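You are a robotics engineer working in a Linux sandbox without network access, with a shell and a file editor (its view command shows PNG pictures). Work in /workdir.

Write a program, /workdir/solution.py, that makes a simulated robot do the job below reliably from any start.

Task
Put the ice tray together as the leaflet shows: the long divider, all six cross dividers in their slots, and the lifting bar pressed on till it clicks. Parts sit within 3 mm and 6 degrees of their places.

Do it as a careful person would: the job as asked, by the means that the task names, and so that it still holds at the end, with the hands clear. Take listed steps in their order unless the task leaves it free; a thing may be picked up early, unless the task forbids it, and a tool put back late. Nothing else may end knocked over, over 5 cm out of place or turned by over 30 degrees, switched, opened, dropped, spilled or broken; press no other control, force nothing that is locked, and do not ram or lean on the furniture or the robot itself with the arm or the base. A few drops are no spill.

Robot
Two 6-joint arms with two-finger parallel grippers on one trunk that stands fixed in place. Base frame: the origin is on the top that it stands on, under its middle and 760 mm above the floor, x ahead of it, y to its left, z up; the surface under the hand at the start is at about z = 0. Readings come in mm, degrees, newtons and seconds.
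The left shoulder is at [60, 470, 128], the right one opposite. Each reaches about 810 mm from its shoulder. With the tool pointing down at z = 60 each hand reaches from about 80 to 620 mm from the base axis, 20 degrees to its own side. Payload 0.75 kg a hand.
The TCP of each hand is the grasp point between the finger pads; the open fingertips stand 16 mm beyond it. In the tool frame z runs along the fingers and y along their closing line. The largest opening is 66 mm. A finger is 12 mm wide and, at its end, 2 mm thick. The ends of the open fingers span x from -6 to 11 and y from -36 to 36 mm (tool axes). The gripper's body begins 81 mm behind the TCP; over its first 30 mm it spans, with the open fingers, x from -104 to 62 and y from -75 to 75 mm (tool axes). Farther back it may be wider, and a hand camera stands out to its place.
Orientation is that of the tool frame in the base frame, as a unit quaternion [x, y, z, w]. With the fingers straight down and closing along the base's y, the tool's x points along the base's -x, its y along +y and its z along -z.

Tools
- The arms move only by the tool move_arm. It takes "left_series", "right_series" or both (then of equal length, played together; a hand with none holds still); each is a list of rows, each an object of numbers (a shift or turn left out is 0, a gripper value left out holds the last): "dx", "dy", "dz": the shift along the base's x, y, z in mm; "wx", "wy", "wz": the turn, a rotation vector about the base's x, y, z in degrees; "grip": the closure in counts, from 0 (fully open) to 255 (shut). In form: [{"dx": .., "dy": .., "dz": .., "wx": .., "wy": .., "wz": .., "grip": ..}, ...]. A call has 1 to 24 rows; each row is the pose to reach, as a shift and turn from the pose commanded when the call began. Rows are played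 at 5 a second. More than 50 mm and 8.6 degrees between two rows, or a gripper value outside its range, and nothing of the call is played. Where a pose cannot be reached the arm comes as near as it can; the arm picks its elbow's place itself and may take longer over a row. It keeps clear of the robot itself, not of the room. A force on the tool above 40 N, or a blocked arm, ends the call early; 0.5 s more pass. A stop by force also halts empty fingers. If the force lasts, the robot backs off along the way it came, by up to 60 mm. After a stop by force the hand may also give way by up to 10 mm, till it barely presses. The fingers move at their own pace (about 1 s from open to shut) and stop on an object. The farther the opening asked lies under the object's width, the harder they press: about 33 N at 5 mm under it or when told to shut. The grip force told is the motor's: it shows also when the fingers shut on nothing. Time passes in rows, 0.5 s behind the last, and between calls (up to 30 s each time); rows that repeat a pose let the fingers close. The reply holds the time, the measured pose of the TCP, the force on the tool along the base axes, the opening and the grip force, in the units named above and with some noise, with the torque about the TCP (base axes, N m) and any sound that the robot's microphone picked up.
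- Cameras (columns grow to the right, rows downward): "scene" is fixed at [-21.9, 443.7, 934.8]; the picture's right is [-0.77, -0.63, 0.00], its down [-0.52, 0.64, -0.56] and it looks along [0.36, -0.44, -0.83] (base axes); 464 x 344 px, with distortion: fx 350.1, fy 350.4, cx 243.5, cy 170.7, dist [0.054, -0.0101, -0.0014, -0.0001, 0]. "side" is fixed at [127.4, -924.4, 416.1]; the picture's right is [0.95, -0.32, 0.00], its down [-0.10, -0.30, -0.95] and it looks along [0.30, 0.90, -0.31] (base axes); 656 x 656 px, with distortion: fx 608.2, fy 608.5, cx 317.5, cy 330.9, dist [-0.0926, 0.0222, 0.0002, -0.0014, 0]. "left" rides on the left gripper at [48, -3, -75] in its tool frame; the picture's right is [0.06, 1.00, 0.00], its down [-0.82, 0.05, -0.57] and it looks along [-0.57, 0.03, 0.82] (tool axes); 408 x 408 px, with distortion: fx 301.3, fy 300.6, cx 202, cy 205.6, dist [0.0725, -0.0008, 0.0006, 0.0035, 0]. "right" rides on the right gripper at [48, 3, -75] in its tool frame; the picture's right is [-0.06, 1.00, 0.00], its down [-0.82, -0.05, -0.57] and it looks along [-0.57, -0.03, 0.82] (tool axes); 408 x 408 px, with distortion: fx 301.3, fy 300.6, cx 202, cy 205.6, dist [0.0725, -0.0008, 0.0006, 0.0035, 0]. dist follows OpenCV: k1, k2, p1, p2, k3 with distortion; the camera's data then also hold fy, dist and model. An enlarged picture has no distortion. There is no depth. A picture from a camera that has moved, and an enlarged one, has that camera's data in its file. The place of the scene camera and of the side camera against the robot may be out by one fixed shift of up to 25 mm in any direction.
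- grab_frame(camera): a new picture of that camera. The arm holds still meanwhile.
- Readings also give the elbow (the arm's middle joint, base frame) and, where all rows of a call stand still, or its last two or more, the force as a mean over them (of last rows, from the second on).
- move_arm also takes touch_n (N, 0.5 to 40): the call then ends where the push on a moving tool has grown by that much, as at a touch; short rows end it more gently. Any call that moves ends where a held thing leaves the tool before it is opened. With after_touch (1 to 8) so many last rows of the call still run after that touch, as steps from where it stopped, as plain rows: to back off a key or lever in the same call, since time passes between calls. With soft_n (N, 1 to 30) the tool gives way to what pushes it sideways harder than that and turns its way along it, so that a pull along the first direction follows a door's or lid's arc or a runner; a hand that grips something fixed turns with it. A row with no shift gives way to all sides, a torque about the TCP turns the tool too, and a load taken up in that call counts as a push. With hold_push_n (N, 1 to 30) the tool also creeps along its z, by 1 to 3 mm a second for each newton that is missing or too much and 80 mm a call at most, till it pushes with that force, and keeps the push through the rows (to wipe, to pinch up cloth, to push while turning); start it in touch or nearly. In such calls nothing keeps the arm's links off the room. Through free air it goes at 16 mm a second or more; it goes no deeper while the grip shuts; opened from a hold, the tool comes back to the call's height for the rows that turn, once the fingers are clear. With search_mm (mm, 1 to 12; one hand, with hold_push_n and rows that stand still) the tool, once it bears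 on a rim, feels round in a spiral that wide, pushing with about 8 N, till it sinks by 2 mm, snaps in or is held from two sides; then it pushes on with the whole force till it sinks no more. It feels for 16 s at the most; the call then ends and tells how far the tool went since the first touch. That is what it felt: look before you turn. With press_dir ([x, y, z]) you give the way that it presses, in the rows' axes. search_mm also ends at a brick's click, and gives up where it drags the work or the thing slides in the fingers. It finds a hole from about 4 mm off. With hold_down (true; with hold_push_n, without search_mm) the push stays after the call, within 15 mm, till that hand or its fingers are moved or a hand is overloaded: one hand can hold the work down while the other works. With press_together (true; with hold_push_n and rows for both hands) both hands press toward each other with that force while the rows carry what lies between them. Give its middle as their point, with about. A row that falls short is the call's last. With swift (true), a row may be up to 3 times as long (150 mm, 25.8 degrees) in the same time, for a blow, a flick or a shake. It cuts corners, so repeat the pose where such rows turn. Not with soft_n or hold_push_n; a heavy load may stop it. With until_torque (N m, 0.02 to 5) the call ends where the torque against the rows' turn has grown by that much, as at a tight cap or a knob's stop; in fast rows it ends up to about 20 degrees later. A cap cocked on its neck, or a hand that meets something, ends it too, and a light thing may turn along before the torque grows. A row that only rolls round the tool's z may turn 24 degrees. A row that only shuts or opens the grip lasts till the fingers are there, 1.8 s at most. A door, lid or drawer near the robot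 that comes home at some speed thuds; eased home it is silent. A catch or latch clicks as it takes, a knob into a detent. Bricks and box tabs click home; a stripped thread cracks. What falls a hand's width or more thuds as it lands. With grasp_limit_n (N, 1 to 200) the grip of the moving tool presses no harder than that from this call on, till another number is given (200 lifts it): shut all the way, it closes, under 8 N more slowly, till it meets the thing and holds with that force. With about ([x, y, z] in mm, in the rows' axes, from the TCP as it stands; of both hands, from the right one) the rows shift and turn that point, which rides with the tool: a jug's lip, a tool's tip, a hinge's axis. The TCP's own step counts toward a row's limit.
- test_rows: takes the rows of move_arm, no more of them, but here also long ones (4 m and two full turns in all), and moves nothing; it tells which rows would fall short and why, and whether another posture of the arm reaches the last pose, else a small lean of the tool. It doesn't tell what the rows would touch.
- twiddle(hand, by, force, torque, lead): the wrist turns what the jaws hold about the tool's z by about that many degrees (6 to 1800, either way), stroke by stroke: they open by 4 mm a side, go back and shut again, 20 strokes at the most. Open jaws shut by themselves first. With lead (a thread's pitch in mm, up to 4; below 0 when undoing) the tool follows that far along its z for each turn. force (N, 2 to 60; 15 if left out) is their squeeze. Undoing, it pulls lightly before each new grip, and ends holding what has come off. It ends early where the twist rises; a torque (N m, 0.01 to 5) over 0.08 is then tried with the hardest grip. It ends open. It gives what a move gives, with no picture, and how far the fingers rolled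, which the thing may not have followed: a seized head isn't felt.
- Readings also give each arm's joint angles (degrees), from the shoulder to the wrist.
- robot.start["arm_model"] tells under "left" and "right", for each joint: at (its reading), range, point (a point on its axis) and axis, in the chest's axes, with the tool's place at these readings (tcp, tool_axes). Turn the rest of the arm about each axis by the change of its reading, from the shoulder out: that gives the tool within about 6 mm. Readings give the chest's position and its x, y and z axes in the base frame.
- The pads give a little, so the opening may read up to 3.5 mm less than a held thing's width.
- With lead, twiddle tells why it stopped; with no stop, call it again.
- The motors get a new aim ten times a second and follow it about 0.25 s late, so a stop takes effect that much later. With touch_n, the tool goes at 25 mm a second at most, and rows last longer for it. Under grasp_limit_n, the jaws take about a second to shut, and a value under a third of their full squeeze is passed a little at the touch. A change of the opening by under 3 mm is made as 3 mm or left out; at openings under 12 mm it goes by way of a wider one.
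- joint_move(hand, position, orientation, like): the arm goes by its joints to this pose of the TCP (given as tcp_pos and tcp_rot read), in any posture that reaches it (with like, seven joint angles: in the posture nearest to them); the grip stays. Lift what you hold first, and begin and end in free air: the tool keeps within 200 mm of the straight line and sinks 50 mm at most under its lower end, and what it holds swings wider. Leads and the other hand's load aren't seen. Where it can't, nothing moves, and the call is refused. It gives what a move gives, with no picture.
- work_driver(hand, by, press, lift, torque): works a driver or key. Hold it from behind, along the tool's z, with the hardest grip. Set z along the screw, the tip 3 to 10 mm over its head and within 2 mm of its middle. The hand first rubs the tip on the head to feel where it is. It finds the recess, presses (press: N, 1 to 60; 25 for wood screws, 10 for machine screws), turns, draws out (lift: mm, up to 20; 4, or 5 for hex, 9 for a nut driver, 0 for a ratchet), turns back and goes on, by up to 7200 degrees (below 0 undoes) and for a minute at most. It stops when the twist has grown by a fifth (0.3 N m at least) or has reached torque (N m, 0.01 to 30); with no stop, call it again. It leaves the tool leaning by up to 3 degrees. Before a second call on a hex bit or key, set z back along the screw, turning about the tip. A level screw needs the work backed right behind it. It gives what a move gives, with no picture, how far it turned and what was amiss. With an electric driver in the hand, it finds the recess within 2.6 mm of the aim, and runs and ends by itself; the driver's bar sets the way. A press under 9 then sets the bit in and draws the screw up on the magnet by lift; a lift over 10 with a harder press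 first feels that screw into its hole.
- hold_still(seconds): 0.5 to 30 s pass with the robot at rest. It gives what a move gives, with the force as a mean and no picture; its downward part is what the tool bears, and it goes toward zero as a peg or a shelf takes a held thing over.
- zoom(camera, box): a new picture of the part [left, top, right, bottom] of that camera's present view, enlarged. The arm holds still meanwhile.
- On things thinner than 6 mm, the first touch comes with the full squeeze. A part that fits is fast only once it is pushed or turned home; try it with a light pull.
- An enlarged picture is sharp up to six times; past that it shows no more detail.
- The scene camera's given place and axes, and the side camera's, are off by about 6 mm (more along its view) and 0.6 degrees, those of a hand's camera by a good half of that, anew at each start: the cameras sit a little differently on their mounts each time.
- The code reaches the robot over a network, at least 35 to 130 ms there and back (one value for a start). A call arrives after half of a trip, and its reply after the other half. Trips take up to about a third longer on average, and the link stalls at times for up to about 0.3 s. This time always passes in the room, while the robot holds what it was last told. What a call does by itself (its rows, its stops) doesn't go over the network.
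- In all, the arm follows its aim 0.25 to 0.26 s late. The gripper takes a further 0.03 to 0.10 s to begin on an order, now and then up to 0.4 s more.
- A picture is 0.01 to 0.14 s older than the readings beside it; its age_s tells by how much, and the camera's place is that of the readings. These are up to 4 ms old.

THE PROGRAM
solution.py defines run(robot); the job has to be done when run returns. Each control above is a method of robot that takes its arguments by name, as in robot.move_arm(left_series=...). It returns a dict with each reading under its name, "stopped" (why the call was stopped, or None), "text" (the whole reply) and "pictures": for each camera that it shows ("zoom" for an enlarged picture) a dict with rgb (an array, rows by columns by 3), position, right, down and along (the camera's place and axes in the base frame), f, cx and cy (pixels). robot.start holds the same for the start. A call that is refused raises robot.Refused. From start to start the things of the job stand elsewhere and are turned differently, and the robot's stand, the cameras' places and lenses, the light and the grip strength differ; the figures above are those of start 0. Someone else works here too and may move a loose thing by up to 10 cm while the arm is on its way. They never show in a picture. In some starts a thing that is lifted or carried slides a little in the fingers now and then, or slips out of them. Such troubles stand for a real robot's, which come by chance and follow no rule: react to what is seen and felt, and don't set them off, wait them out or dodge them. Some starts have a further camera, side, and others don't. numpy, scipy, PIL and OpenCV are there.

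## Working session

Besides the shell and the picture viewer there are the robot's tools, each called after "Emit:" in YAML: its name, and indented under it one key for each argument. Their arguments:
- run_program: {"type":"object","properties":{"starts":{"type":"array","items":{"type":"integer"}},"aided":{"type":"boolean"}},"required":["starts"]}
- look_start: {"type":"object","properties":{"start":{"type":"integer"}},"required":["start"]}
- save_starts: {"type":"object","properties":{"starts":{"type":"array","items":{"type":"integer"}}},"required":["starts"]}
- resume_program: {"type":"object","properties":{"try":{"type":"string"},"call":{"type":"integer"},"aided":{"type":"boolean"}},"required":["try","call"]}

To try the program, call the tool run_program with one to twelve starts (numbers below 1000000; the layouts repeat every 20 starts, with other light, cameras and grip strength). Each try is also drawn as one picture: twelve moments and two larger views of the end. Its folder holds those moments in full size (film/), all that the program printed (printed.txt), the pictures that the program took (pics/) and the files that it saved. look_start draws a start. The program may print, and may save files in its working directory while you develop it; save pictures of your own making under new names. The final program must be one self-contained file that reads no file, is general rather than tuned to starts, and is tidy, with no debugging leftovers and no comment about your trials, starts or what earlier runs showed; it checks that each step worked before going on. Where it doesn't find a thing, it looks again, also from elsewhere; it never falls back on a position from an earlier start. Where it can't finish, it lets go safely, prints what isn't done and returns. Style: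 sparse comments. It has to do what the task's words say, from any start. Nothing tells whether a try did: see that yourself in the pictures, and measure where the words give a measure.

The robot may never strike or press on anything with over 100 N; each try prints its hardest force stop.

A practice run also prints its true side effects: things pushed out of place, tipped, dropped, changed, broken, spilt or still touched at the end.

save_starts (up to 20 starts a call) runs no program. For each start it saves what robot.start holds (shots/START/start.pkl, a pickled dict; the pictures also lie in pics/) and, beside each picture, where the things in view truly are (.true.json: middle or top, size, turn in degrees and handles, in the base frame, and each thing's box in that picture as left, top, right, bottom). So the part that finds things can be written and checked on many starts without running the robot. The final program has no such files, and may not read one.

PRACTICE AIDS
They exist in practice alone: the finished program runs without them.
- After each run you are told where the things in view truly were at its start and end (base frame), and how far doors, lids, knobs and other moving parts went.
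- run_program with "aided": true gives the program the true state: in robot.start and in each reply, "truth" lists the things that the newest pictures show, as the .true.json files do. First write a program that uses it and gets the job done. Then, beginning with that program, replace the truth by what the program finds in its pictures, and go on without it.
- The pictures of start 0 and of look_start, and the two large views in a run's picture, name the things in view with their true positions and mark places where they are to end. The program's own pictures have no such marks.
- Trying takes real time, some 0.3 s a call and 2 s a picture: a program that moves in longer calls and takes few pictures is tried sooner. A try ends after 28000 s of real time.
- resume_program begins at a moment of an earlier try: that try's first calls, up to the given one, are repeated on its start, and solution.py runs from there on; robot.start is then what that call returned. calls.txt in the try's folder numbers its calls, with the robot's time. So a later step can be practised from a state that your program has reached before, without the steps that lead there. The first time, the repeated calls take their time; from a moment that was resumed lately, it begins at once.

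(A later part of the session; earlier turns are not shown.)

```bash
cd /workdir; ls; wc -l src/*; cat src/a_geom.py src/b_shape.py
```

```text
big.py
dev.py
exp
lay.py
lay2.py
mont.py
old
pics
runs
shots
solution.py
src
start0
   78 src/a_geom.py
  175 src/b_shape.py
  281 src/c_vision.py
   74 src/d_belief.py
  214 src/e_arm.py
  822 total
"""Assembles the ice tray: long divider, six cross dividers, lifting bar.

One hand carries a part while the other hand's camera watches. Edge models of
the parts are fitted to the pictures, and the carrying hand is steered by that.
Units: mm, degrees, newtons.
"""
import cv2
import numpy as np
from scipy.spatial.transform import Rotation

X, Y, Z = np.eye(3)
DOWN = np.diag([-1.0, 1.0, -1.0])
RAD = np.pi / 180


# ---------------------------------------------------------------- poses

def rot(vector):
    return cv2.Rodrigues(np.asarray(vector, float) * RAD)[0]


def rotvec(R):
    return Rotation.from_matrix(R).as_rotvec(degrees=True)


def pose(p=(0, 0, 0), R=None):
    T = np.eye(4)
    T[:3, 3] = p
    if R is not None:
        T[:3, :3] = R
    return T


def inv(T):
    return pose(-T[:3, :3].T @ T[:3, 3], T[:3, :3].T)


def twist(v):
    return pose(v[:3], rot(v[3:]))


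def untwist(T):
    return np.r_[T[:3, 3], rotvec(T[:3, :3])]


def adjoint(T):
    """Carries a small twist from the frame T into the frame that T is given in."""
    R = T[:3, :3]
    return np.block([[R, RAD * np.cross(T[:3, 3], R.T).T], [np.zeros((3, 3)), R]])


def apply(T, points):
    return np.asarray(points, float) @ T[:3, :3].T + T[:3, 3]


def flat(x, y, yaw, z=0.0):
    return pose((x, y, z), rot(Z * yaw))


def raised(T, height):
    return pose(Z * height) @ T


def heading(v):
    return np.degrees(np.arctan2(v[1], v[0]))


def wrap(angle, period=360.0):
    return (angle + period / 2) % period - period / 2


def unit(v):
    return v / np.maximum(np.linalg.norm(v, axis=-1, keepdims=True), 1e-9)


norm = np.linalg.norm


# ---------------------------------------------------------------- shapes

PALE, BLUE, RED, WOOD, ANY = range(5)


class Shape:
    """Edges to look for, convex solids that hide them, and points on the faces."""

    def __init__(self):
        self.edges, self.solids, self.skin = [], [], []

    def edge(self, a, b, colour, radius=0.0, out=(0, 0, 0), cone=-1.0):
        """A rounded edge shows as an outline only where that faces within cone of out."""
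        for side in (1, -1) if radius else (0,):
            self.edges.append(np.r_[a, b, radius * side, out, cone, colour])

    def slab(self, x0, x1, low, high, y0, y1, T):
        """A solid between x0 and x1 under the line high and over the line low."""
        planes = [(-1, 0, 0, x0), (1, 0, 0, -x1), (0, -1, 0, y0), (0, 1, 0, -y1)]
        for (z0, z1), sign in ((low, -1), (high, 1)):
            slope = (z1 - z0) / (x1 - x0)
            planes.append(sign * np.array([-slope, 0, 1, slope * x0 - z0]) / np.hypot(slope, 1))
        self.solids.append(np.array(planes, float) @ inv(T))

    def box(self, low, high, T=np.eye(4)):
        self.slab(low[0], high[0], (low[2],) * 2, (high[2],) * 2, low[1], high[1], T)

    def prism(self, outline, y0, y1, colour, T=np.eye(4), faces=(0, 1), skin=0.0):
        """An outline in x and z, drawn out along y."""
        P = np.array(outline, float)
        sides = list(zip(P, np.roll(P, -1, 0)))
        for a, b in sides:
            for y in np.array([y0, y1])[list(faces)]:
                self.edge(apply(T, (a[0], y, a[1])), apply(T, (b[0], y, b[1])), colour)
            self.edge(apply(T, (a[0], y0, a[1])), apply(T, (a[0], y1, a[1])), colour)
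        cuts = np.unique(P[:, 0].round(4))
        for x0, x1 in zip(cuts, cuts[1:]):
            lines = sorted((tuple(a[1] + (b[1] - a[1]) * (np.array([x0, x1]) - a[0]) / (b[0] - a[0]))
                            for a, b in sides if min(a[0], b[0]) < (x0 + x1) / 2 < max(a[0], b[0])), key=sum)
            for low, high in zip(lines[::2], lines[1::2]):
                self.slab(x0, x1, low, high, y0, y1, T)
        if skin:
            ring = P.astype(np.float32)
            for x in np.arange(P[:, 0].min() + 2, P[:, 0].max(), skin):
                for z in np.arange(P[:, 1].min() + 2, P[:, 1].max(), skin):
                    if cv2.pointPolygonTest(ring, (x, z), True) > 1.4:
                        self.skin += [np.r_[apply(T, (x, y, z)), colour] for y in (y0, y1)]

    def rounded_box(self, low, high, r, colour, T=np.eye(4)):
        corner = np.array([low, high], float) + [[r], [-r]]
        for axis in range(3):
            j, k = (axis + 1) % 3, (axis + 2) % 3
            for m in (0, 1):
                for n in (0, 1):
                    ends, out = corner.copy(), np.zeros(3)
                    ends[:, j], ends[:, k] = corner[m, j], corner[n, k]
                    out[j], out[k] = 2 * m - 1, 2 * n - 1
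                    self.edge(*apply(T, ends), colour, r, T[:3, :3] @ unit(out), 0.7)
        self.box(corner[0] - 0.65 * r, corner[1] + 0.65 * r, T)

    def frustum(self, tip, base, colour):
        """A solid between two rectangles, each given by its corners in order."""
        corners = np.vstack([tip, base])
        planes = []
        for face in [(0, 1, 2), (4, 5, 6)] + [(k, (k + 1) % 4, k + 4) for k in range(4)]:
            a, b, c = corners[list(face)]
            normal = unit(np.cross(b - a, c - a))
            normal *= np.sign(normal @ (a - corners.mean(0)))
            planes.append(np.r_[normal, -normal @ a])
        self.solids.append(planes)
        for k in range(4):
            self.edge(tip[k], tip[(k + 1) % 4], colour)
            self.edge(tip[k], base[k], colour)

    def done(self, spacing=1.5):
        self.edges, self.solids = np.array(self.edges).reshape(-1, 12), np.array(self.solids, np.float32)
        self.skin = np.array(self.skin).reshape(-1, 4)
        length = norm(self.edges[:, 3:6] - self.edges[:, :3], axis=1)
        counts = np.maximum((length / spacing).round().astype(int), 1)
        self.owner = np.repeat(np.arange(len(counts)), counts)
        self.along = np.concatenate([[]] + [(np.arange(n) + 0.5) / n for n in counts])
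        self.span = (length / counts)[self.owner]
        return self


def mirrored(half):
    return half + [(-x, z) for x, z in half[::-1]]


def rectangle(x0, x1, y0, y1):
    return [(x0, y0), (x1, y0), (x1, y1), (x0, y1)]


# Each thing has its origin under its middle, x along its length and z up.
FLOOR = 4.0
SLOTS = (np.arange(6) - 2.5) * 34
RACK_SLOTS = (np.arange(6) - 2.5) * 38


def tray_shape():
    s = Shape()
    walls = [(121.8, 49.6, 44.15, 48.3, SLOTS), (49.6, 121.8, 115.1, 120.1, [0])] * 2
    for k, (length, rim, front, wall, slots) in enumerate(walls):
        T = flat(0, 0, 90 * k)
        s.edge(*apply(T, [(5 - length, rim, 34.8), (length - 5, rim, 34.8)]), PALE, 1.2, Z, -0.1)
        s.box((-length, rim - 0.85, 0), (length, rim + 0.85, 35.6), T)
        for x in slots:
            for side in (1, -1):
                inner, outer = x + 1.75 * side, x + 5.1 * side
                rib = [(inner, FLOOR), (outer, FLOOR), (outer, 33.7), (inner, 28.4)]
                s.prism(rib, front, wall, PALE, T, faces=(0,))
                s.edge(*apply(T, [(outer, wall, 33.7), (inner, wall, 28.4)]), PALE)
    s.box((-121.8, -49.6, 0), (121.8, 49.6, FLOOR - 0.3))
    return s.done()


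def long_shape():
    half = [(114.5, 0), (119.5, 5), (119.5, 42), (110.7, 42), (108.2, 37.3), (108.2, 34)]
    for x in SLOTS[:2:-1]:
        half += [(x + 3.5, 34), (x + 1.75, 30), (x + 1.75, 17), (x - 1.75, 17), (x - 1.75, 30), (x - 3.5, 34)]
    s = Shape()
    s.prism(mirrored(half), -1.5, 1.5, PALE, skin=6)
    return s.done()


def cross_shape():
    half = [(1.85, 17.2), (1.85, 4.5), (4, 0), (42.6, 0), (47.3, 4.8), (47.3, 44.5), (44.5, 47.7),
            (10.3, 47.7), (7.5, 42.7), (7.5, 26.7)]
    s = Shape()
    s.prism(mirrored(half), -1.5, 1.5, BLUE, skin=5)
    return s.done()


def bar_shape():
    s = Shape()
    s.prism(mirrored([(1.7, 6), (1.7, 3.5), (3.7, 0), (6, 0), (6, 9.8)]), -108, 108, ANY, flat(0, 0, 90))
    s.rounded_box((-40, -5.5, 10), (40, 5.5, 36), 3.3, RED)
    for x in np.arange(-35, 36, 5):
        s.skin += [(x, y, z, RED) for y in (-5.5, 5.5) for z in (15, 20, 26, 32)] + [(x, 0, 36, RED)]
    return s.done()


def rack_shape():
    s = Shape()
    s.rounded_box((-120, -60, 0), (120, 60, 10), 1.9, WOOD)
    for x in RACK_SLOTS:
        for x0 in (x + 2, x - 7.8):
            s.prism(rectangle(x0, x0 + 5.8, 10, 21.2), -44.6, 44.6, WOOD)
    return s.done(2.5)


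def board_shape():
    s = Shape()
    s.rounded_box((-130, -60, 0), (130, 60, 10), 1.9, WOOD)
    for y0 in (31.9, 22.2):
        s.prism(rectangle(-90, 90, 10, 21.2), y0, y0 + 5.9, WOOD)
    s.prism(rectangle(-72, 72, 10, 21.6), -31.4, -28.6, WOOD)
    return s.done(2.5)


def finger_shape(side):
    s = Shape()
    tip = np.c_[rectangle(-1.8, 8.2, 0.33 * side, 1.8 * side), [16] * 4]
    base = np.c_[rectangle(-13.8, 21.35, 1.66 * side, 20 * side), [-40] * 4]
    s.frustum(tip, base, ANY)
    s.box((-20, min(3 * side, 28 * side), -81), (27, max(3 * side, 28 * side), -42))
    return s.done(1.0)


def palm_shape():
    s = Shape()
    s.box((-60, -75, -140), (62, 75, -88))
    return s.done()
```

```bash
cd /workdir; cat src/c_vision.py src/d_belief.py
```

```text
# ---------------------------------------------------------------- pictures

class Node:
    """A frame that rides on its parent and may carry a shape."""

    def __init__(self, T=np.eye(4), parent=None, shape=None, name=""):
        self.T, self.parent, self.shape, self.name = np.array(T), parent, shape, name

    def world(self):
        return self.T if self.parent is None else self.parent.world() @ self.T

    def rides_on(self, node):
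        return self is node or (self.parent is not None and self.parent.rides_on(node))

    def attach(self, parent):
        T = self.world()
        self.parent, self.T = parent, T if parent is None else inv(parent.world()) @ T

    def motion(self, frame):
        """How a nudge moves this node, as a twist of the given frame."""
        return adjoint(inv(frame) @ self.world())

    def nudge(self, step):
        self.T = self.T @ twist(step)


def ramp(x, a, b):
    return np.clip((x - a) / (b - a), 0, 1)


def sample(image, uv):
    """Bilinear look-up at an array of pixel positions with shape (n, m, 2)."""
    uv = uv.astype(np.float32)
    return cv2.remap(image, uv[..., 0], uv[..., 1], cv2.INTER_LINEAR, borderMode=cv2.BORDER_REPLICATE)


def camera_pose(picture):
    u, _, vt = np.linalg.svd(np.array([picture[k] for k in ("right", "down", "along")], float).T)
    return pose(picture["position"], u @ vt)


class View:
    """An undistorted picture with its colour classes and edge maps."""
    BINS = 12

    def __init__(self, picture, camera):
        self.camera, self.rgb = camera, np.asarray(picture["rgb"])
        self.f, self.centre = picture["f"], np.array([picture["cx"], picture["cy"]]) - 0.5
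        self.size = np.array(self.rgb.shape[1::-1])
        image = self.rgb.astype(np.float32)
        self.log = np.log(cv2.GaussianBlur(image, (0, 0), 0.7) + 15)
        r, g, b = cv2.split(np.log(cv2.GaussianBlur(image, (0, 0), 1.0) + 8))
        warm, cool = r - g, b - g
        blue = ramp(cool, -0.08, -0.01) * ramp(cool - warm, -0.04, 0.06)
        red = ramp(warm, 0.3, 0.45) * ramp(warm + 1.3 * cool, 0.0, 0.2)
        wood = ramp(warm, 0.05, 0.14) * ramp(-cool, 0.1, 0.2) * (1 - red)
        lit = ramp(np.maximum(np.maximum(r, g), b), 3.7, 4.1)
        self.green = ramp(-warm, 0.0, 0.08) * (1 - blue)
        pale = (1 - self.green) * (1 - blue) * (1 - red) * (1 - 0.8 * ramp(warm - cool, 0.5, 0.7)) * lit
        self.colours = [pale, blue, red, wood, np.ones_like(lit)]
        self.near = [cv2.dilate(c, np.ones((5, 5), np.uint8)) for c in self.colours]
        self._distances = {}

    def eye(self):
        return self.camera.world()[:3, 3]

    def project(self, points):
        P = apply(inv(self.camera.world()), points)
        return P[..., :2] / np.maximum(P[..., 2:], 1.0) * self.f + self.centre, P[..., 2]

    def shows(self, uv, depth, margin=3):
        return np.all((uv >= margin) & (uv < self.size - 1 - margin), axis=-1) & (depth > 15)

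    def distances(self, colour):
        """Per direction, the distance to the nearest edge that borders on this colour."""
        if colour not in self._distances:
            smooth = cv2.GaussianBlur(self.log, (0, 0), 0.7)
            gx, gy = cv2.Sobel(smooth, -1, 1, 0) / 8, cv2.Sobel(smooth, -1, 0, 1) / 8
            xx, xy, yy = (gx * gx).sum(2), (gx * gy).sum(2), (gy * gy).sum(2)
            angle, size = 0.5 * np.arctan2(2 * xy, xx - yy), np.sqrt(xx + yy)
            grid = np.dstack(np.meshgrid(np.arange(self.size[0]), np.arange(self.size[1])))
            step = np.dstack([np.cos(angle), np.sin(angle)])
            ridge = (size >= sample(size, grid + step)) & (size >= sample(size, grid - step))
            ridge &= (size > max(0.03, 3 * np.median(size))) & (self.near[colour] > 0.4)
            maps = []
            for k in range(self.BINS):
                own = ridge & (np.abs(wrap(angle - k * np.pi / self.BINS, np.pi)) < 0.27)
                maps.append(np.minimum(cv2.distanceTransform((~own).astype(np.uint8), cv2.DIST_L2, 3), 99))
            self._distances[colour] = np.array(maps)
        return self._distances[colour]

    def rectangles(self, colour, size, height, area, masks, count=3):
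        """The likeliest level rectangles of this colour within area, as poses on the table."""
        pitch, (x0, x1, y0, y1) = 4.0, area
        xs, ys = (np.arange(a - 160, b + 160, pitch) for a, b in ((x0, x1), (y0, y1)))
        points = np.dstack(np.meshgrid(xs, ys, [height], indexing="ij"))
        uv, depth = self.project(points)
        seen = self.shows(uv, depth)
        seen[seen] = ~hidden(self.eye(), points[seen], masks)
        plan = (sample(self.colours[colour], uv) * 2 - 1) * seen
        reach = int(np.hypot(*size) / 2 / pitch) + 5
        grid = np.dstack(np.mgrid[-reach:reach + 1, -reach:reach + 1]) * pitch
        yaws, scores = np.arange(0, 180, 5), []
        for yaw in yaws:
            out = (np.abs(grid @ rot(Z * yaw)[:2, :2]) - np.array(size) / 2).max(2)
            inside, ring = out < 0, (out > 2) & (out < 16)
            kernel = inside / inside.sum() - 0.8 * ring / ring.sum()
            scores.append(cv2.filter2D(plan.astype(np.float32), -1, kernel, borderType=cv2.BORDER_CONSTANT))
        scores = np.array(scores) * ((xs >= x0) & (xs <= x1))[:, None] * ((ys >= y0) & (ys <= y1))
        found = []
        for _ in range(count):
            k, i, j = np.unravel_index(scores.argmax(), scores.shape)
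            if scores[k, i, j] < 0.3:
                break
            found.append(flat(xs[i], ys[j], yaws[k]))
            near = np.hypot(*np.meshgrid(xs - xs[i], ys - ys[j], indexing="ij")) < 25
            scores[(np.abs(wrap(yaws - yaws[k], 180)) < 25)[:, None, None] & near] = 0
        return found


def hidden(eye, points, bodies):
    """Which points lie behind a solid of these bodies."""
    result = np.zeros(len(points), bool)
    for body in bodies if len(points) else ():
        back, planes = inv(body.world()), body.shape.solids
        c, P = apply(back, eye).astype(np.float32), apply(back, points).astype(np.float32)
        start = planes[..., :3] @ c + planes[..., 3] + 0.08
        rate = ((P - c) @ planes[..., :3].reshape(-1, 3).T).reshape(len(P), -1, 6)
        t = -start / np.where(np.abs(rate) < 1e-6, np.float32(1e-6), rate)
        enter = np.maximum(np.where(rate < 0, t, 0).max(2), 0)
        leave = np.minimum(np.where(rate >= 0, t, 1).min(2), 1)
        result |= (enter < leave).any(1)
    return result


class Sight:
    """The edge and face points of one body that one view should show."""

    def __init__(self, view, body, scene, count=300):
        self.view, self.body = view, body
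        shape, T, eye = body.shape, body.world(), view.eye()
        edges = shape.edges[shape.owner]
        tangent = unit(edges[:, 3:6] - edges[:, :3])
        P = edges[:, :3] + (edges[:, 3:6] - edges[:, :3]) * shape.along[:, None]
        side = unit(np.cross(tangent, P - apply(inv(T), eye))) * np.sign(edges[:, 6:7])
        P += side * np.abs(edges[:, 6:7])
        uv, depth = view.project(apply(T, P))
        step = norm(view.project(apply(T, P + 0.1 * tangent))[0] - uv, axis=1) * 10
        keep = np.flatnonzero(view.shows(uv, depth) & ((side * edges[:, 7:10]).sum(1) >= edges[:, 10])
                              & (step * shape.span > 0.7) & (step * depth > 0.25 * view.f))
        keep = keep[::max(1, len(keep) // (3 * count))]
        keep = keep[~hidden(eye, apply(T, P[keep]), scene)]
        if len(keep) > count:
            keep = keep[np.linspace(0, len(keep) - 1, count).astype(int)]
        self.P, self.tangent, self.colour = P[keep], tangent[keep], edges[keep, 11].astype(int)
        skin = shape.skin[view.shows(*view.project(apply(T, shape.skin[:, :3])))]
        self.skin = skin[~hidden(eye, apply(T, skin[:, :3]), scene)]

    def pixels(self):
        T = self.body.world()
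        uv = self.view.project(apply(T, self.P))[0]
        d = unit(self.view.project(apply(T, self.P + 0.1 * self.tangent))[0] - uv)
        return uv, np.c_[-d[:, 1], d[:, 0]]

    def jacobian(self, node, P):
        """Pixel shift of body points per mm and degree of the node's own axes."""
        C, T, W = self.view.camera.world(), node.world(), apply(self.body.world(), P)
        Q = apply(inv(C), W)
        D = np.zeros((len(W), 2, 3))
        D[:, 0, 0] = D[:, 1, 1] = 1
        D[:, :, 2] = -Q[:, :2] / Q[:, 2:]
        D = D * (self.view.f / Q[:, 2])[:, None, None] @ C[:3, :3].T
        return np.dstack([D @ T[:3, :3], RAD * np.cross((W - T[:3, 3])[:, None], D) @ T[:3, :3]])

    def peaks(self, reach):
        """Offsets and weights of the picture's edges along each point's normal."""
        uv, normal = self.pixels()
        offsets = np.arange(-reach - 1, reach + 1.1, 0.5)
        line = uv[:, None] + offsets[None, :, None] * normal[:, None]
        side = np.c_[normal[:, 1], -normal[:, 0]][:, None] * 1.2
        profile = sum(sample(self.view.log, line + k * side) for k in (-1, 0, 1)) / 3
        size = norm(profile[:, 2:] - profile[:, :-2], axis=2)
        a, b, c = size[:, :-2], size[:, 1:-1], size[:, 2:]
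        at = offsets[2:-2] + 0.25 * (a - c) / np.minimum(a - 2 * b + c, -1e-9)
        weight = np.where((b >= a) & (b > c) & (b > 0.02), b * b / (b * b + 0.06 ** 2), 0)
        line = line[:, 2:-2]
        for colour in np.unique(self.colour):
            own = self.colour == colour
            weight[own] *= 0.25 + 0.75 * sample(self.view.near[colour], line[own])
        return np.clip(at, -reach - 1, reach + 1), weight * self.view.shows(line, np.array(99), 1)

    def borne_out(self):
        """For each expected edge point, how well the picture has an edge there."""
        at, weight = self.peaks(2)
        return (ramp(weight, 0.1, 0.4) * ramp(-np.abs(at), -1.6, -0.7)).max(1)

    def filled(self):
        """For each expected face point, how well the picture has its colour there."""
        uv = self.view.project(apply(self.body.world(), self.skin[:, :3]))[0]
        return sample(self.view.colours[int(self.skin[0, 3])], uv[None])[0] if len(uv) else np.zeros(0)


class Fit:
    """Moves a node till the edges of the bodies on it lie on those of a picture."""

    def __init__(self, view, node, bodies, scene, spread):
        self.view, self.node, self.bodies, self.scene = view, node, bodies, scene
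        self.prior, self.spread, self.firmness = node.T.copy(), spread, np.linalg.inv(spread)
        self.information, self.pull = np.zeros((6, 6)), np.zeros(6)

    def sights(self, count):
        found = [Sight(self.view, body, self.scene, count) for body in self.bodies]
        return [s for s in found if len(s.P) >= 4]

    def offset(self):
        return untwist(inv(self.prior) @ self.node.T)

    def search(self, seed, rounds=8, draws=1000):
        """Narrows a cloud of guesses down on the best match, from far off."""
        random, spread = np.random.default_rng(seed), self.spread
        for turn in range(rounds):
            if turn % 3 == 0:
                sights = self.sights(max(50, 240 // len(self.bodies)))
            if not sights:
                break
            steps = random.standard_normal((draws, 6)) @ np.linalg.cholesky(spread).T
            steps[0] = 0
            score, total, widest = np.zeros(draws), 0, 0
            for s in sights:
                uv, normal = s.pixels()
                moves = self.moves(s, s.P, steps)
                width = np.clip(0.4 * np.median((moves[:100] * normal).sum(2).std(0)), 1.2, 12)
                ij = np.clip(uv + moves + 0.5, 0, self.view.size - 1).astype(int)
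                bins = np.round(np.arctan2(normal[:, 1], normal[:, 0]) / np.pi * View.BINS).astype(int) % View.BINS
                for colour in np.unique(s.colour):
                    own = s.colour == colour
                    d = self.view.distances(colour)[bins[own], ij[:, own, 1], ij[:, own, 0]]
                    score += (1 / (1 + (d / width) ** 2)).sum(1)
                if len(s.skin) > 3:
                    P = s.skin[::1 + len(s.skin) // 60, :3]
                    at = self.view.project(apply(s.body.world(), P))[0] + self.moves(s, P, steps)
                    score += sample(self.view.colours[int(s.skin[0, 3])], at).mean(1) * 0.5 * len(uv)
                total, widest = total + len(uv), max(widest, width)
            away = self.offset() + steps
            score = score / total - 0.004 * (away @ self.firmness * away).sum(1)
            best = steps[np.argsort(-score)[:draws // 25]]
            weights = np.linspace(1, 0.1, len(best)) ** 2
            spread = 1.3 * np.cov(best.T, aweights=weights) + 0.08 * spread
            self.node.nudge(np.average(best, 0, weights))
            if widest < 1.3 and turn:
                break

    def moves(self, sight, P, steps):
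        return (steps @ sight.jacobian(self.node, P).reshape(-1, 6).T).reshape(len(steps), -1, 2)

    def refine(self, widths=(3, 2, 2, 1.3, 1, 0.8, 0.7, 0.7)):
        """Pulls the edges home; returns how well the picture bears the bodies out, and how much of them it shows."""
        for turn, width in enumerate(widths):
            if turn % 4 == 0:
                sights = self.sights(max(120, 400 // len(self.bodies)))
            H, g = np.zeros((6, 6)), np.zeros(6)
            # neighbouring points share their errors, so many count for less than their number
            share = min(0.5, 70 / max(1, sum(len(s.P) for s in sights)))
            for s in sights:
                at, weight = s.peaks(int(2.5 * width + 1))
                weight = weight * np.exp(-0.5 * (at / width) ** 2)
                total = weight.sum(1)
                residual = (weight * at).sum(1) / np.maximum(total, 1e-9)
                w = total / (total + 0.25) * share / (0.5 * width) ** 2
                J = (s.jacobian(self.node, s.P) * s.pixels()[1][:, :, None]).sum(1)
                H, g = H + J.T @ (J * w[:, None]), g + J.T @ (w * residual)
            step = np.linalg.solve(H + self.firmness, g - self.firmness @ self.offset())
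            self.node.nudge(step)
            self.information, self.pull = H, g - H @ step
        if not sights:
            return 0.0, 0
        edges = np.concatenate([s.borne_out() for s in sights])
        faces = np.concatenate([s.filled() for s in sights])
        return edges.mean() * (0.5 + 0.5 * ramp(faces.mean(), 0.2, 0.7) if len(faces) > 8 else 1), len(edges)


# ---------------------------------------------------------------- belief

class Belief:
    """A Kalman filter over the poses of the things, the camera mounts and the joints' offsets."""

    def __init__(self):
        self.nodes, self.covariance, self.scene = [], np.zeros((0, 0)), []

    def block(self, node):
        if node not in self.nodes:
            self.nodes.append(node)
            self.covariance = np.pad(self.covariance, (0, 6))
        k = 6 * self.nodes.index(node)
        return slice(k, k + 6)

    def doubt(self, node, sigma):
        k = self.block(node)
        self.covariance[k, k] += np.diag(np.square(sigma))

    def reset(self, node, sigma):
        k = self.block(node)
        self.covariance[k], self.covariance[:, k] = 0, 0
        self.doubt(node, sigma)

    def relation(self, node, other):
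        """How nudges of all nodes move the one node against the other."""
        signs = [int(node.rides_on(n)) - int(other.rides_on(n)) for n in self.nodes]
        return np.hstack([sign * n.motion(node.world()) if sign else np.zeros((6, 6))
                          for sign, n in zip(signs, self.nodes)])

    def spread(self, node, other):
        H = self.relation(node, other)
        return H @ self.covariance @ H.T

    def match(self, view, node, bodies, good=0.8, tries=3, extra=0.0):
        """The best fit of the bodies in the picture: its quality, the node's pose and the fit."""
        spread = 2 * self.spread(node, view.camera) + np.diag(np.square(np.array([1, 1, 1, .3, .3, .3]) + extra))
        scene = self.scene + [b for b in bodies if b not in self.scene]
        prior, best = node.T, (-1.0, node.T, None)
        for seed in range(tries + 1):
            fit = Fit(view, node, bodies, scene, spread)
            if seed:
                fit.search(seed)
            quality, count = fit.refine()
            away = fit.offset()
            quality = quality * ramp(count, 10, 40) - 0.004 * min(away @ fit.firmness @ away, 100)
            if quality > best[0]:
                best = quality, node.T, fit
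            node.T = prior
            if seed and best[0] > good:
                break
        return best

    def accept(self, T, fit):
        """Takes a fit in as a measurement of its node against the camera."""
        node, view = fit.node, fit.view
        noise = np.linalg.inv(fit.information + 1e-4 * np.eye(6))
        seen = untwist(inv(node.T) @ T) + noise @ fit.pull
        ray = np.r_[apply(inv(node.world()), view.eye()), 0, 0, 0]
        noise = noise + np.diag([0.15, 0.15, 0.15, 0.1, 0.1, 0.1]) ** 2 + np.outer(ray, ray) * 0.002 ** 2
        H = self.relation(node, view.camera)
        gain = np.linalg.solve(H @ self.covariance @ H.T + noise, H @ self.covariance).T
        for n, step in zip(self.nodes, (gain @ seen).reshape(-1, 6)):
            n.nudge(step)
        rest = np.eye(len(gain)) - gain @ H
        self.covariance = rest @ self.covariance @ rest.T + gain @ noise @ gain.T

    def measure(self, view, node, bodies=None, least=0.5, **options):
        quality, T, fit = self.match(view, node, bodies or [node], **options)
        if quality >= least:
            self.accept(T, fit)
        return quality >= least
```

```bash
cd /workdir; cat src/e_arm.py; cat dev.py; cat solution.py | head -80; ls runs runs/008* | head -60
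```

```text
# ---------------------------------------------------------------- arms

JOINTS = [0, 1, 3, 4, 5, 6]
KEYS = ("dx", "dy", "dz", "wx", "wy", "wz")


class Trouble(Exception):
    pass


class Chain(Node):
    """An arm's joints; as a node it stands at the tool, and a nudge changes the joints' offsets."""

    def __init__(self, model, chest):
        super().__init__()
        self.home = np.array(model["at"])[JOINTS]
        self.limits = np.array(model["range"])[JOINTS]
        self.points = np.array(model["point"])[JOINTS] + chest
        self.axes = unit(np.array(model["axis"])[JOINTS])
        u, _, vt = np.linalg.svd(np.array(model["tool_axes"]).T)
        self.rest = pose(np.array(model["tcp"]) + chest, u @ vt)
        self.q, self.offsets = self.home.copy(), np.zeros(6)

    def links(self, q):
        """The tool's pose, and a point and the axis of each joint."""
        R, p, points, axes = np.eye(3), np.zeros(3), [], []
        for point, axis, angle in zip(self.points, self.axes, q - self.home):
            points.append(R @ point + p)
            axes.append(R @ axis)
            R = R @ rot(axis * angle)
            p = points[-1] - R @ point
        return pose(p, R) @ self.rest, np.array(points), np.array(axes)

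    def forward(self, q):
        return self.links(q)[0]

    def jacobian(self, q):
        T, points, axes = self.links(q)
        return T, np.vstack([np.cross(axes, T[:3, 3] - points).T * RAD, axes.T])

    def solve(self, T, q):
        q = np.array(q, float)
        for _ in range(40):
            now, J = self.jacobian(q)
            error = np.r_[T[:3, 3] - now[:3, 3], rotvec(T[:3, :3] @ now[:3, :3].T)]
            if np.abs(error).max() < 0.01:
                return q
            step = np.linalg.solve(J.T @ J + 1e-4 * np.eye(6), J.T @ error)
            q += step * min(1.0, 25 / np.abs(step).max())
        return None

    def reach(self, T, margin=5.0):
        """The readings at which the tool truly has this pose, elbow up; None if they are out of range."""
        wrist = apply(T @ inv(self.rest), self.points[4]) - self.points[0]
        turn = wrap(heading(wrist) - heading(self.points[4] - self.points[0]))
        q = np.array([self.home[0] + turn * self.axes[0, 2], 0, 90, 0, 80, 0])
        q[5] = heading(self.forward(q)[:3, :3].T @ T[:3, 0]) * np.sign(self.axes[5] @ self.rest[:3, 2])
        q = self.solve(T, q)
        if q is None or norm(wrist[:2]) < 130:
            return None
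        q = wrap(q - self.offsets)
        inside = np.all(q >= self.limits[:, 0] + margin) and np.all(q <= self.limits[:, 1] - margin)
        return q if inside and q[4] > 12 and q[2] > 12 else None

    def motion(self, frame):
        T, J = self.jacobian(self.q + self.offsets)
        return adjoint(inv(frame) @ pose(T[:3, 3])) @ J

    def nudge(self, step):
        self.offsets = self.offsets + step
        self.T = self.forward(self.q + self.offsets)


class Arm:
    """Moves by the joints, each commanded past its goal by what its friction holds back."""
    LAG = np.array([[-0.17, -1.8, -0.9, -0.15, -0.25, -0.2], [0.17, -0.3, 0.0, 0.15, 0.3, 0.2]])
    STILL = np.array([0.07, 0.1, 0.15, 0.2, 0.2, 0.25])

    def __init__(self, robot, side, belief):
        self.robot, self.side, self.belief = robot, side, belief
        self.tool = Chain(robot.start["arm_model"][side], np.array(robot.start["chest position"]))
        self.jaws = Node(parent=self.tool)
        self.fingers = [Node(parent=self.jaws, shape=finger_shape(k)) for k in (1, -1)]
        self.bodies = self.fingers + [Node(parent=self.tool, shape=palm_shape())]
        self.read(robot.start)
        self.lens = robot.start["pictures"][side]
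        self.camera = Node(inv(self.tool.T) @ camera_pose(self.lens), self.tool)
        self.command, self.in_step, self.lags = self.tool.q.copy(), False, []
        belief.scene += self.bodies
        belief.reset(self.tool, [1.0, 1.0, 1.2, 2.0, 2.0, 2.5])
        belief.reset(self.camera, [3, 3, 3, 0.35, 0.35, 0.35])

    def read(self, reply):
        side, tool = self.side, self.tool
        T = pose(reply[side + "_tcp_pos"], Rotation.from_quat(reply[side + "_tcp_rot"]).as_matrix())
        told = np.array(reply[side + "_joint angles"])[JOINTS]
        q = tool.solve(T, told)
        q = told if q is None or np.abs(q - told).max() > 1 else q
        travel = np.abs(q - tool.q).max()
        tool.q = q
        tool.nudge(0)
        if travel > 0.4:
            self.belief.doubt(tool, [min(0.25, 0.03 + 0.005 * travel)] * 6)
        self.reply, self.gap, self.force = reply, reply[side + "_finger_gap"], np.array(reply[side + "_contact_force"])
        for finger, k in zip(self.fingers, (1, -1)):
            finger.T = pose(Y * k * self.gap / 2)

    def lag(self, q):
        """Command minus reading for each joint near q, when it has run down and when it has run up."""
        total, weight = 0.02 * self.LAG, np.full((2, 6), 0.02)
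        for age, (at, way, lag) in enumerate(self.lags[::-1]):
            w = np.array([way < 0, way > 0]) * np.exp(-0.5 * (norm((at - q)[1:3]) / 12) ** 2) * 0.97 ** age
            total, weight = total + w * lag, weight + w
        return total / weight

    def play(self, commands, **options):
        start, rows = self.tool.forward(self.command), []
        grip = {"grip": options.pop("grip")} if "grip" in options else {}
        for q in commands:
            T = self.tool.forward(q)
            step = np.r_[T[:3, 3] - start[:3, 3], rotvec(T[:3, :3] @ start[:3, :3].T)]
            rows.append({**dict(zip(KEYS, map(float, step))), **grip})
        self.read(self.robot.move_arm(**{self.side + "_series": rows}, **options))
        self.command = commands[-1]
        if self.reply["stopped"] or options:
            self.command, self.in_step = self.tool.q + self.lag(self.tool.q).mean(0), False
        return not self.reply["stopped"]

    def resume(self):
        """In free air: makes the command known again after a stop."""
        if not self.in_step:
            T = self.tool.forward(self.command)
            self.read(self.robot.joint_move(hand=self.side, position=T[:3, 3].tolist(),
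                                            orientation=Rotation.from_matrix(T[:3, :3]).as_quat().tolist(),
                                            like=np.insert(self.command, 2, 0).tolist()))
            self.in_step = not self.reply["stopped"]

    def turn_to(self, goal, speed=160.0, free=True):
        start = self.tool.q
        way = np.sign(goal - start) * (np.abs(goal - start) > self.STILL)
        goal = np.where(way != 0, goal, start)
        first, last = (self.lag(q).mean(0) + way * np.diff(self.lag(q), axis=0)[0] / 2 for q in (start, goal))
        first, last = start + first, goal + last
        poses = [self.tool.forward(first + (last - first) * t) for t in np.linspace(0, 1, 9)]
        steps = np.array([untwist(inv(a) @ b) for a, b in zip(poses, poses[1:])]) * 8
        count = max(norm(steps[:, :3], axis=1).max() / min(0.2 * speed, 44), norm(steps[:, 3:], axis=1).max() / 7.5)
        count = int(np.ceil(count + 1e-6))
        times = np.arange(count + 1) / count
        if count > 3:
            times = np.r_[0, 0.35 / count, times[1:-1], 1 - 0.35 / count, 1]
        commands = [first + (last - first) * t for t in times]
        slack = int(np.ceil(np.abs(first - self.command).max() / 2))
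        commands = [self.command + (first - self.command) * k / slack for k in range(1, slack)] + commands
        for k in range(0, len(commands), 20):
            if not self.play(commands[k:k + 20]):
                return False
        if free and self.in_step:
            moved = (self.tool.q - start) * way > 2 * self.STILL
            stuck = (way != 0) & ~moved & (np.abs(goal - start) > 4 * self.STILL)
            self.lags.append((self.tool.q, way * (moved | stuck), self.command - self.tool.q + 0.3 * way * stuck))
        return True

    def go(self, T, speed=160.0, free=True):
        goal = self.tool.reach(T, 2.0)
        if goal is None:
            raise Trouble(f"the {self.side} arm cannot reach its next pose")
        return self.turn_to(goal, speed, free)

    def settle(self, T, tolerance=1.2, rounds=5):
        """Goes to T in free air and corrects by the readings."""
        for _ in range(rounds):
            if not self.go(T, 60):
                return False
            error = self.tool.T[:3, 3] - T[:3, 3]
            if norm(error * [1, 1, 0.5]) < tolerance and norm(untwist(inv(T) @ self.tool.T)[3:]) < 0.8:
                break
        return True

    def feel(self):
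        """Rocks the joints a little to learn their friction here."""
        q = self.tool.q
        if not any(norm((at - q)[1:3]) < 10 and way[1] < 0 and way[2] for at, way, _ in self.lags):
            for k in (1, 0):
                self.turn_to(q + k * np.array([1, -3, -2.5, 1.5, 2, 1.5]), 60)

    def open(self, width):
        self.play([self.command], grip=int(np.clip(round((66.1 - width) / 0.26), 0, 255)))

    def shut(self):
        self.play([self.command], grip=255)
        self.play([self.command] * 2)

    def look(self, points=None):
        """A picture from the hand's camera, enlarged on these points."""
        height, width = self.lens["rgb"].shape[:2]
        box = [0, 0, width, height]
        if points is not None:
            P = apply(inv(self.camera.world()), points)
            uv = P[:, :2] / np.maximum(P[:, 2:], 1) * self.lens["f"] + [self.lens["cx"], self.lens["cy"]]
            side = int(np.clip(np.ptp(uv, axis=0).max() * 1.1 + 14, 80, min(width, height)))
            corner = np.clip((uv.min(0) + uv.max(0) - side) / 2, 0, [width - side, height - side]).astype(int)
            box = [int(v) for v in (*corner, *(corner + side))]
        reply = self.robot.zoom(camera=self.side, box=box)
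        picture = reply["pictures"]["zoom"]
        lens = Node(pose(R=camera_pose(picture)[:3, :3]), None)
        return View(picture, self.camera)

    def viewpoint(self, target, distance, azimuth, slope, off=18):
        """The tool's pose for looking at target along this azimuth, slope degrees from straight down."""
        R = rot(Z * azimuth) @ rot(Y * (off - slope)) @ DOWN
        back = rot(Z * azimuth) @ rot(-Y * slope) @ Z
        return pose(np.asarray(target) + distance * back - R @ self.camera.T[:3, 3], R)


import json,glob,time
for _f in ('a_geom','b_shape','shapes_dev','c_vision','d_chain'): exec(compile(open(f'/workdir/src/{_f}.py').read(),_f,'exec'))
np.set_printoptions(precision=2,suppress=True,linewidth=200)
def loadpic(f):
    p=json.load(open(f[:-4]+'.json')); im=cv2.imread(f)[...,::-1].copy()
    if p.get('dist') is not None and np.any(p['dist']):
        K=np.array([[p['f'],0,p['cx']-.5],[0,p['fy'],p['cy']-.5],[0,0,1]]); K2=K.copy(); K2[1,1]=p['f']
        im=cv2.undistort(im,K,np.array(p['dist'],float),None,K2)
    p['rgb']=im; return p
def draw(view,bodies,scene=(),k=2,gamma=0.7):
    im=(255*(view.rgb[...,::-1]/255.)**gamma).astype(np.uint8)
    im=cv2.resize(im,None,fx=k,fy=k,interpolation=cv2.INTER_CUBIC)
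    for b in bodies:
        s=Sight(view,b,scene,900)
        if len(s.P)<1: continue
        uv,_=s.pixels(); at,w=s.peaks(2); ok=((np.abs(at)<1.2)&(w>.25)).any(1)
        for p,o in zip(uv,ok): cv2.circle(im,tuple(((p+.5)*k-.5).round().astype(int)),1 if k>2 else 0,(0,255,0) if o else (255,0,255),-1)
    return im
def grid(ims,n,f='/tmp/m.png'):
    h=max(i.shape[0] for i in ims); w=max(i.shape[1] for i in ims)
    W=np.zeros((h*((len(ims)+n-1)//n),w*n,3),np.uint8)
    for i,im in enumerate(ims): W[(i//n)*h:(i//n)*h+im.shape[0],(i%n)*w:(i%n)*w+im.shape[1]]=im
    cv2.imwrite(f,W)
def handview(f,cam=None):
    p=loadpic(f)
    if cam is None:
        C=camera_pose(p); tool=Node(C@pose((0,0,89))); cam=Node(pose((0,0,-89)),tool)
    v=View(p,cam)
    dark=cv2.morphologyEx((v.rgb.max(2)<42).astype(np.uint8),cv2.MORPH_OPEN,np.ones((9,9),np.uint8))
    v.free=cv2.dilate(dark,np.ones((9,9),np.uint8))==0
    return v
"""Assembles the ice tray: long divider, six cross dividers, lifting bar.

One hand carries a part while the other hand's camera watches. Edge models of
the parts are fitted to the pictures, and the carrying hand is steered by that.
Units: mm, degrees, newtons.
"""
import cv2
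import numpy as np
from scipy.spatial.transform import Rotation

X, Y, Z = np.eye(3)
DOWN = np.diag([-1.0, 1.0, -1.0])
RAD = np.pi / 180


# ---------------------------------------------------------------- poses

def rot(vector):
    return cv2.Rodrigues(np.asarray(vector, float) * RAD)[0]


def rotvec(R):
    return Rotation.from_matrix(R).as_rotvec(degrees=True)


def pose(p=(0, 0, 0), R=None):
    T = np.eye(4)
    T[:3, 3] = p
    if R is not None:
        T[:3, :3] = R
    return T


def inv(T):
    return pose(-T[:3, :3].T @ T[:3, 3], T[:3, :3].T)


def twist(v):
    return pose(v[:3], rot(v[3:]))


def untwist(T):
    return np.r_[T[:3, 3], rotvec(T[:3, :3])]


def apply(T, points):
    return np.asarray(points, float) @ T[:3, :3].T + T[:3, 3]


def flat(x, y, yaw, z=0.0):
    return pose((x, y, z), rot(Z * yaw))


def heading(v):
    return np.degrees(np.arctan2(v[1], v[0]))


def wrap(angle, period=360.0):
    return (angle + period / 2) % period - period / 2


def unit(v):
    return v / np.maximum(np.linalg.norm(v, axis=-1, keepdims=True), 1e-9)


norm = np.linalg.norm


# ---------------------------------------------------------------- kinematics

JOINTS = [0, 1, 3, 4, 5, 6]


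class Chain:
    def __init__(self, model, chest):
        self.home = np.array(model["at"])[JOINTS]
        self.limits = np.array(model["range"])[JOINTS]
        self.points = np.array(model["point"])[JOINTS] + chest
        self.axes = unit(np.array(model["axis"])[JOINTS])
        u, _, vt = np.linalg.svd(np.array(model["tool_axes"]).T)
runs:
002_start0
004_start1
004_start10
004_start11
004_start12
004_start13
004_start14
004_start16
004_start18
004_start19
004_start2
004_start3
004_start9
005_start0
006_start0
007_start0
008_start17
008_start2
009_start0
009_start2
010_start0
010_start2

runs/008_start17:
calls.txt
film
film.png
pics
printed.txt
solution.py

runs/008_start2:
calls.txt
film
film.png
pics
printed.txt
solution.py
```

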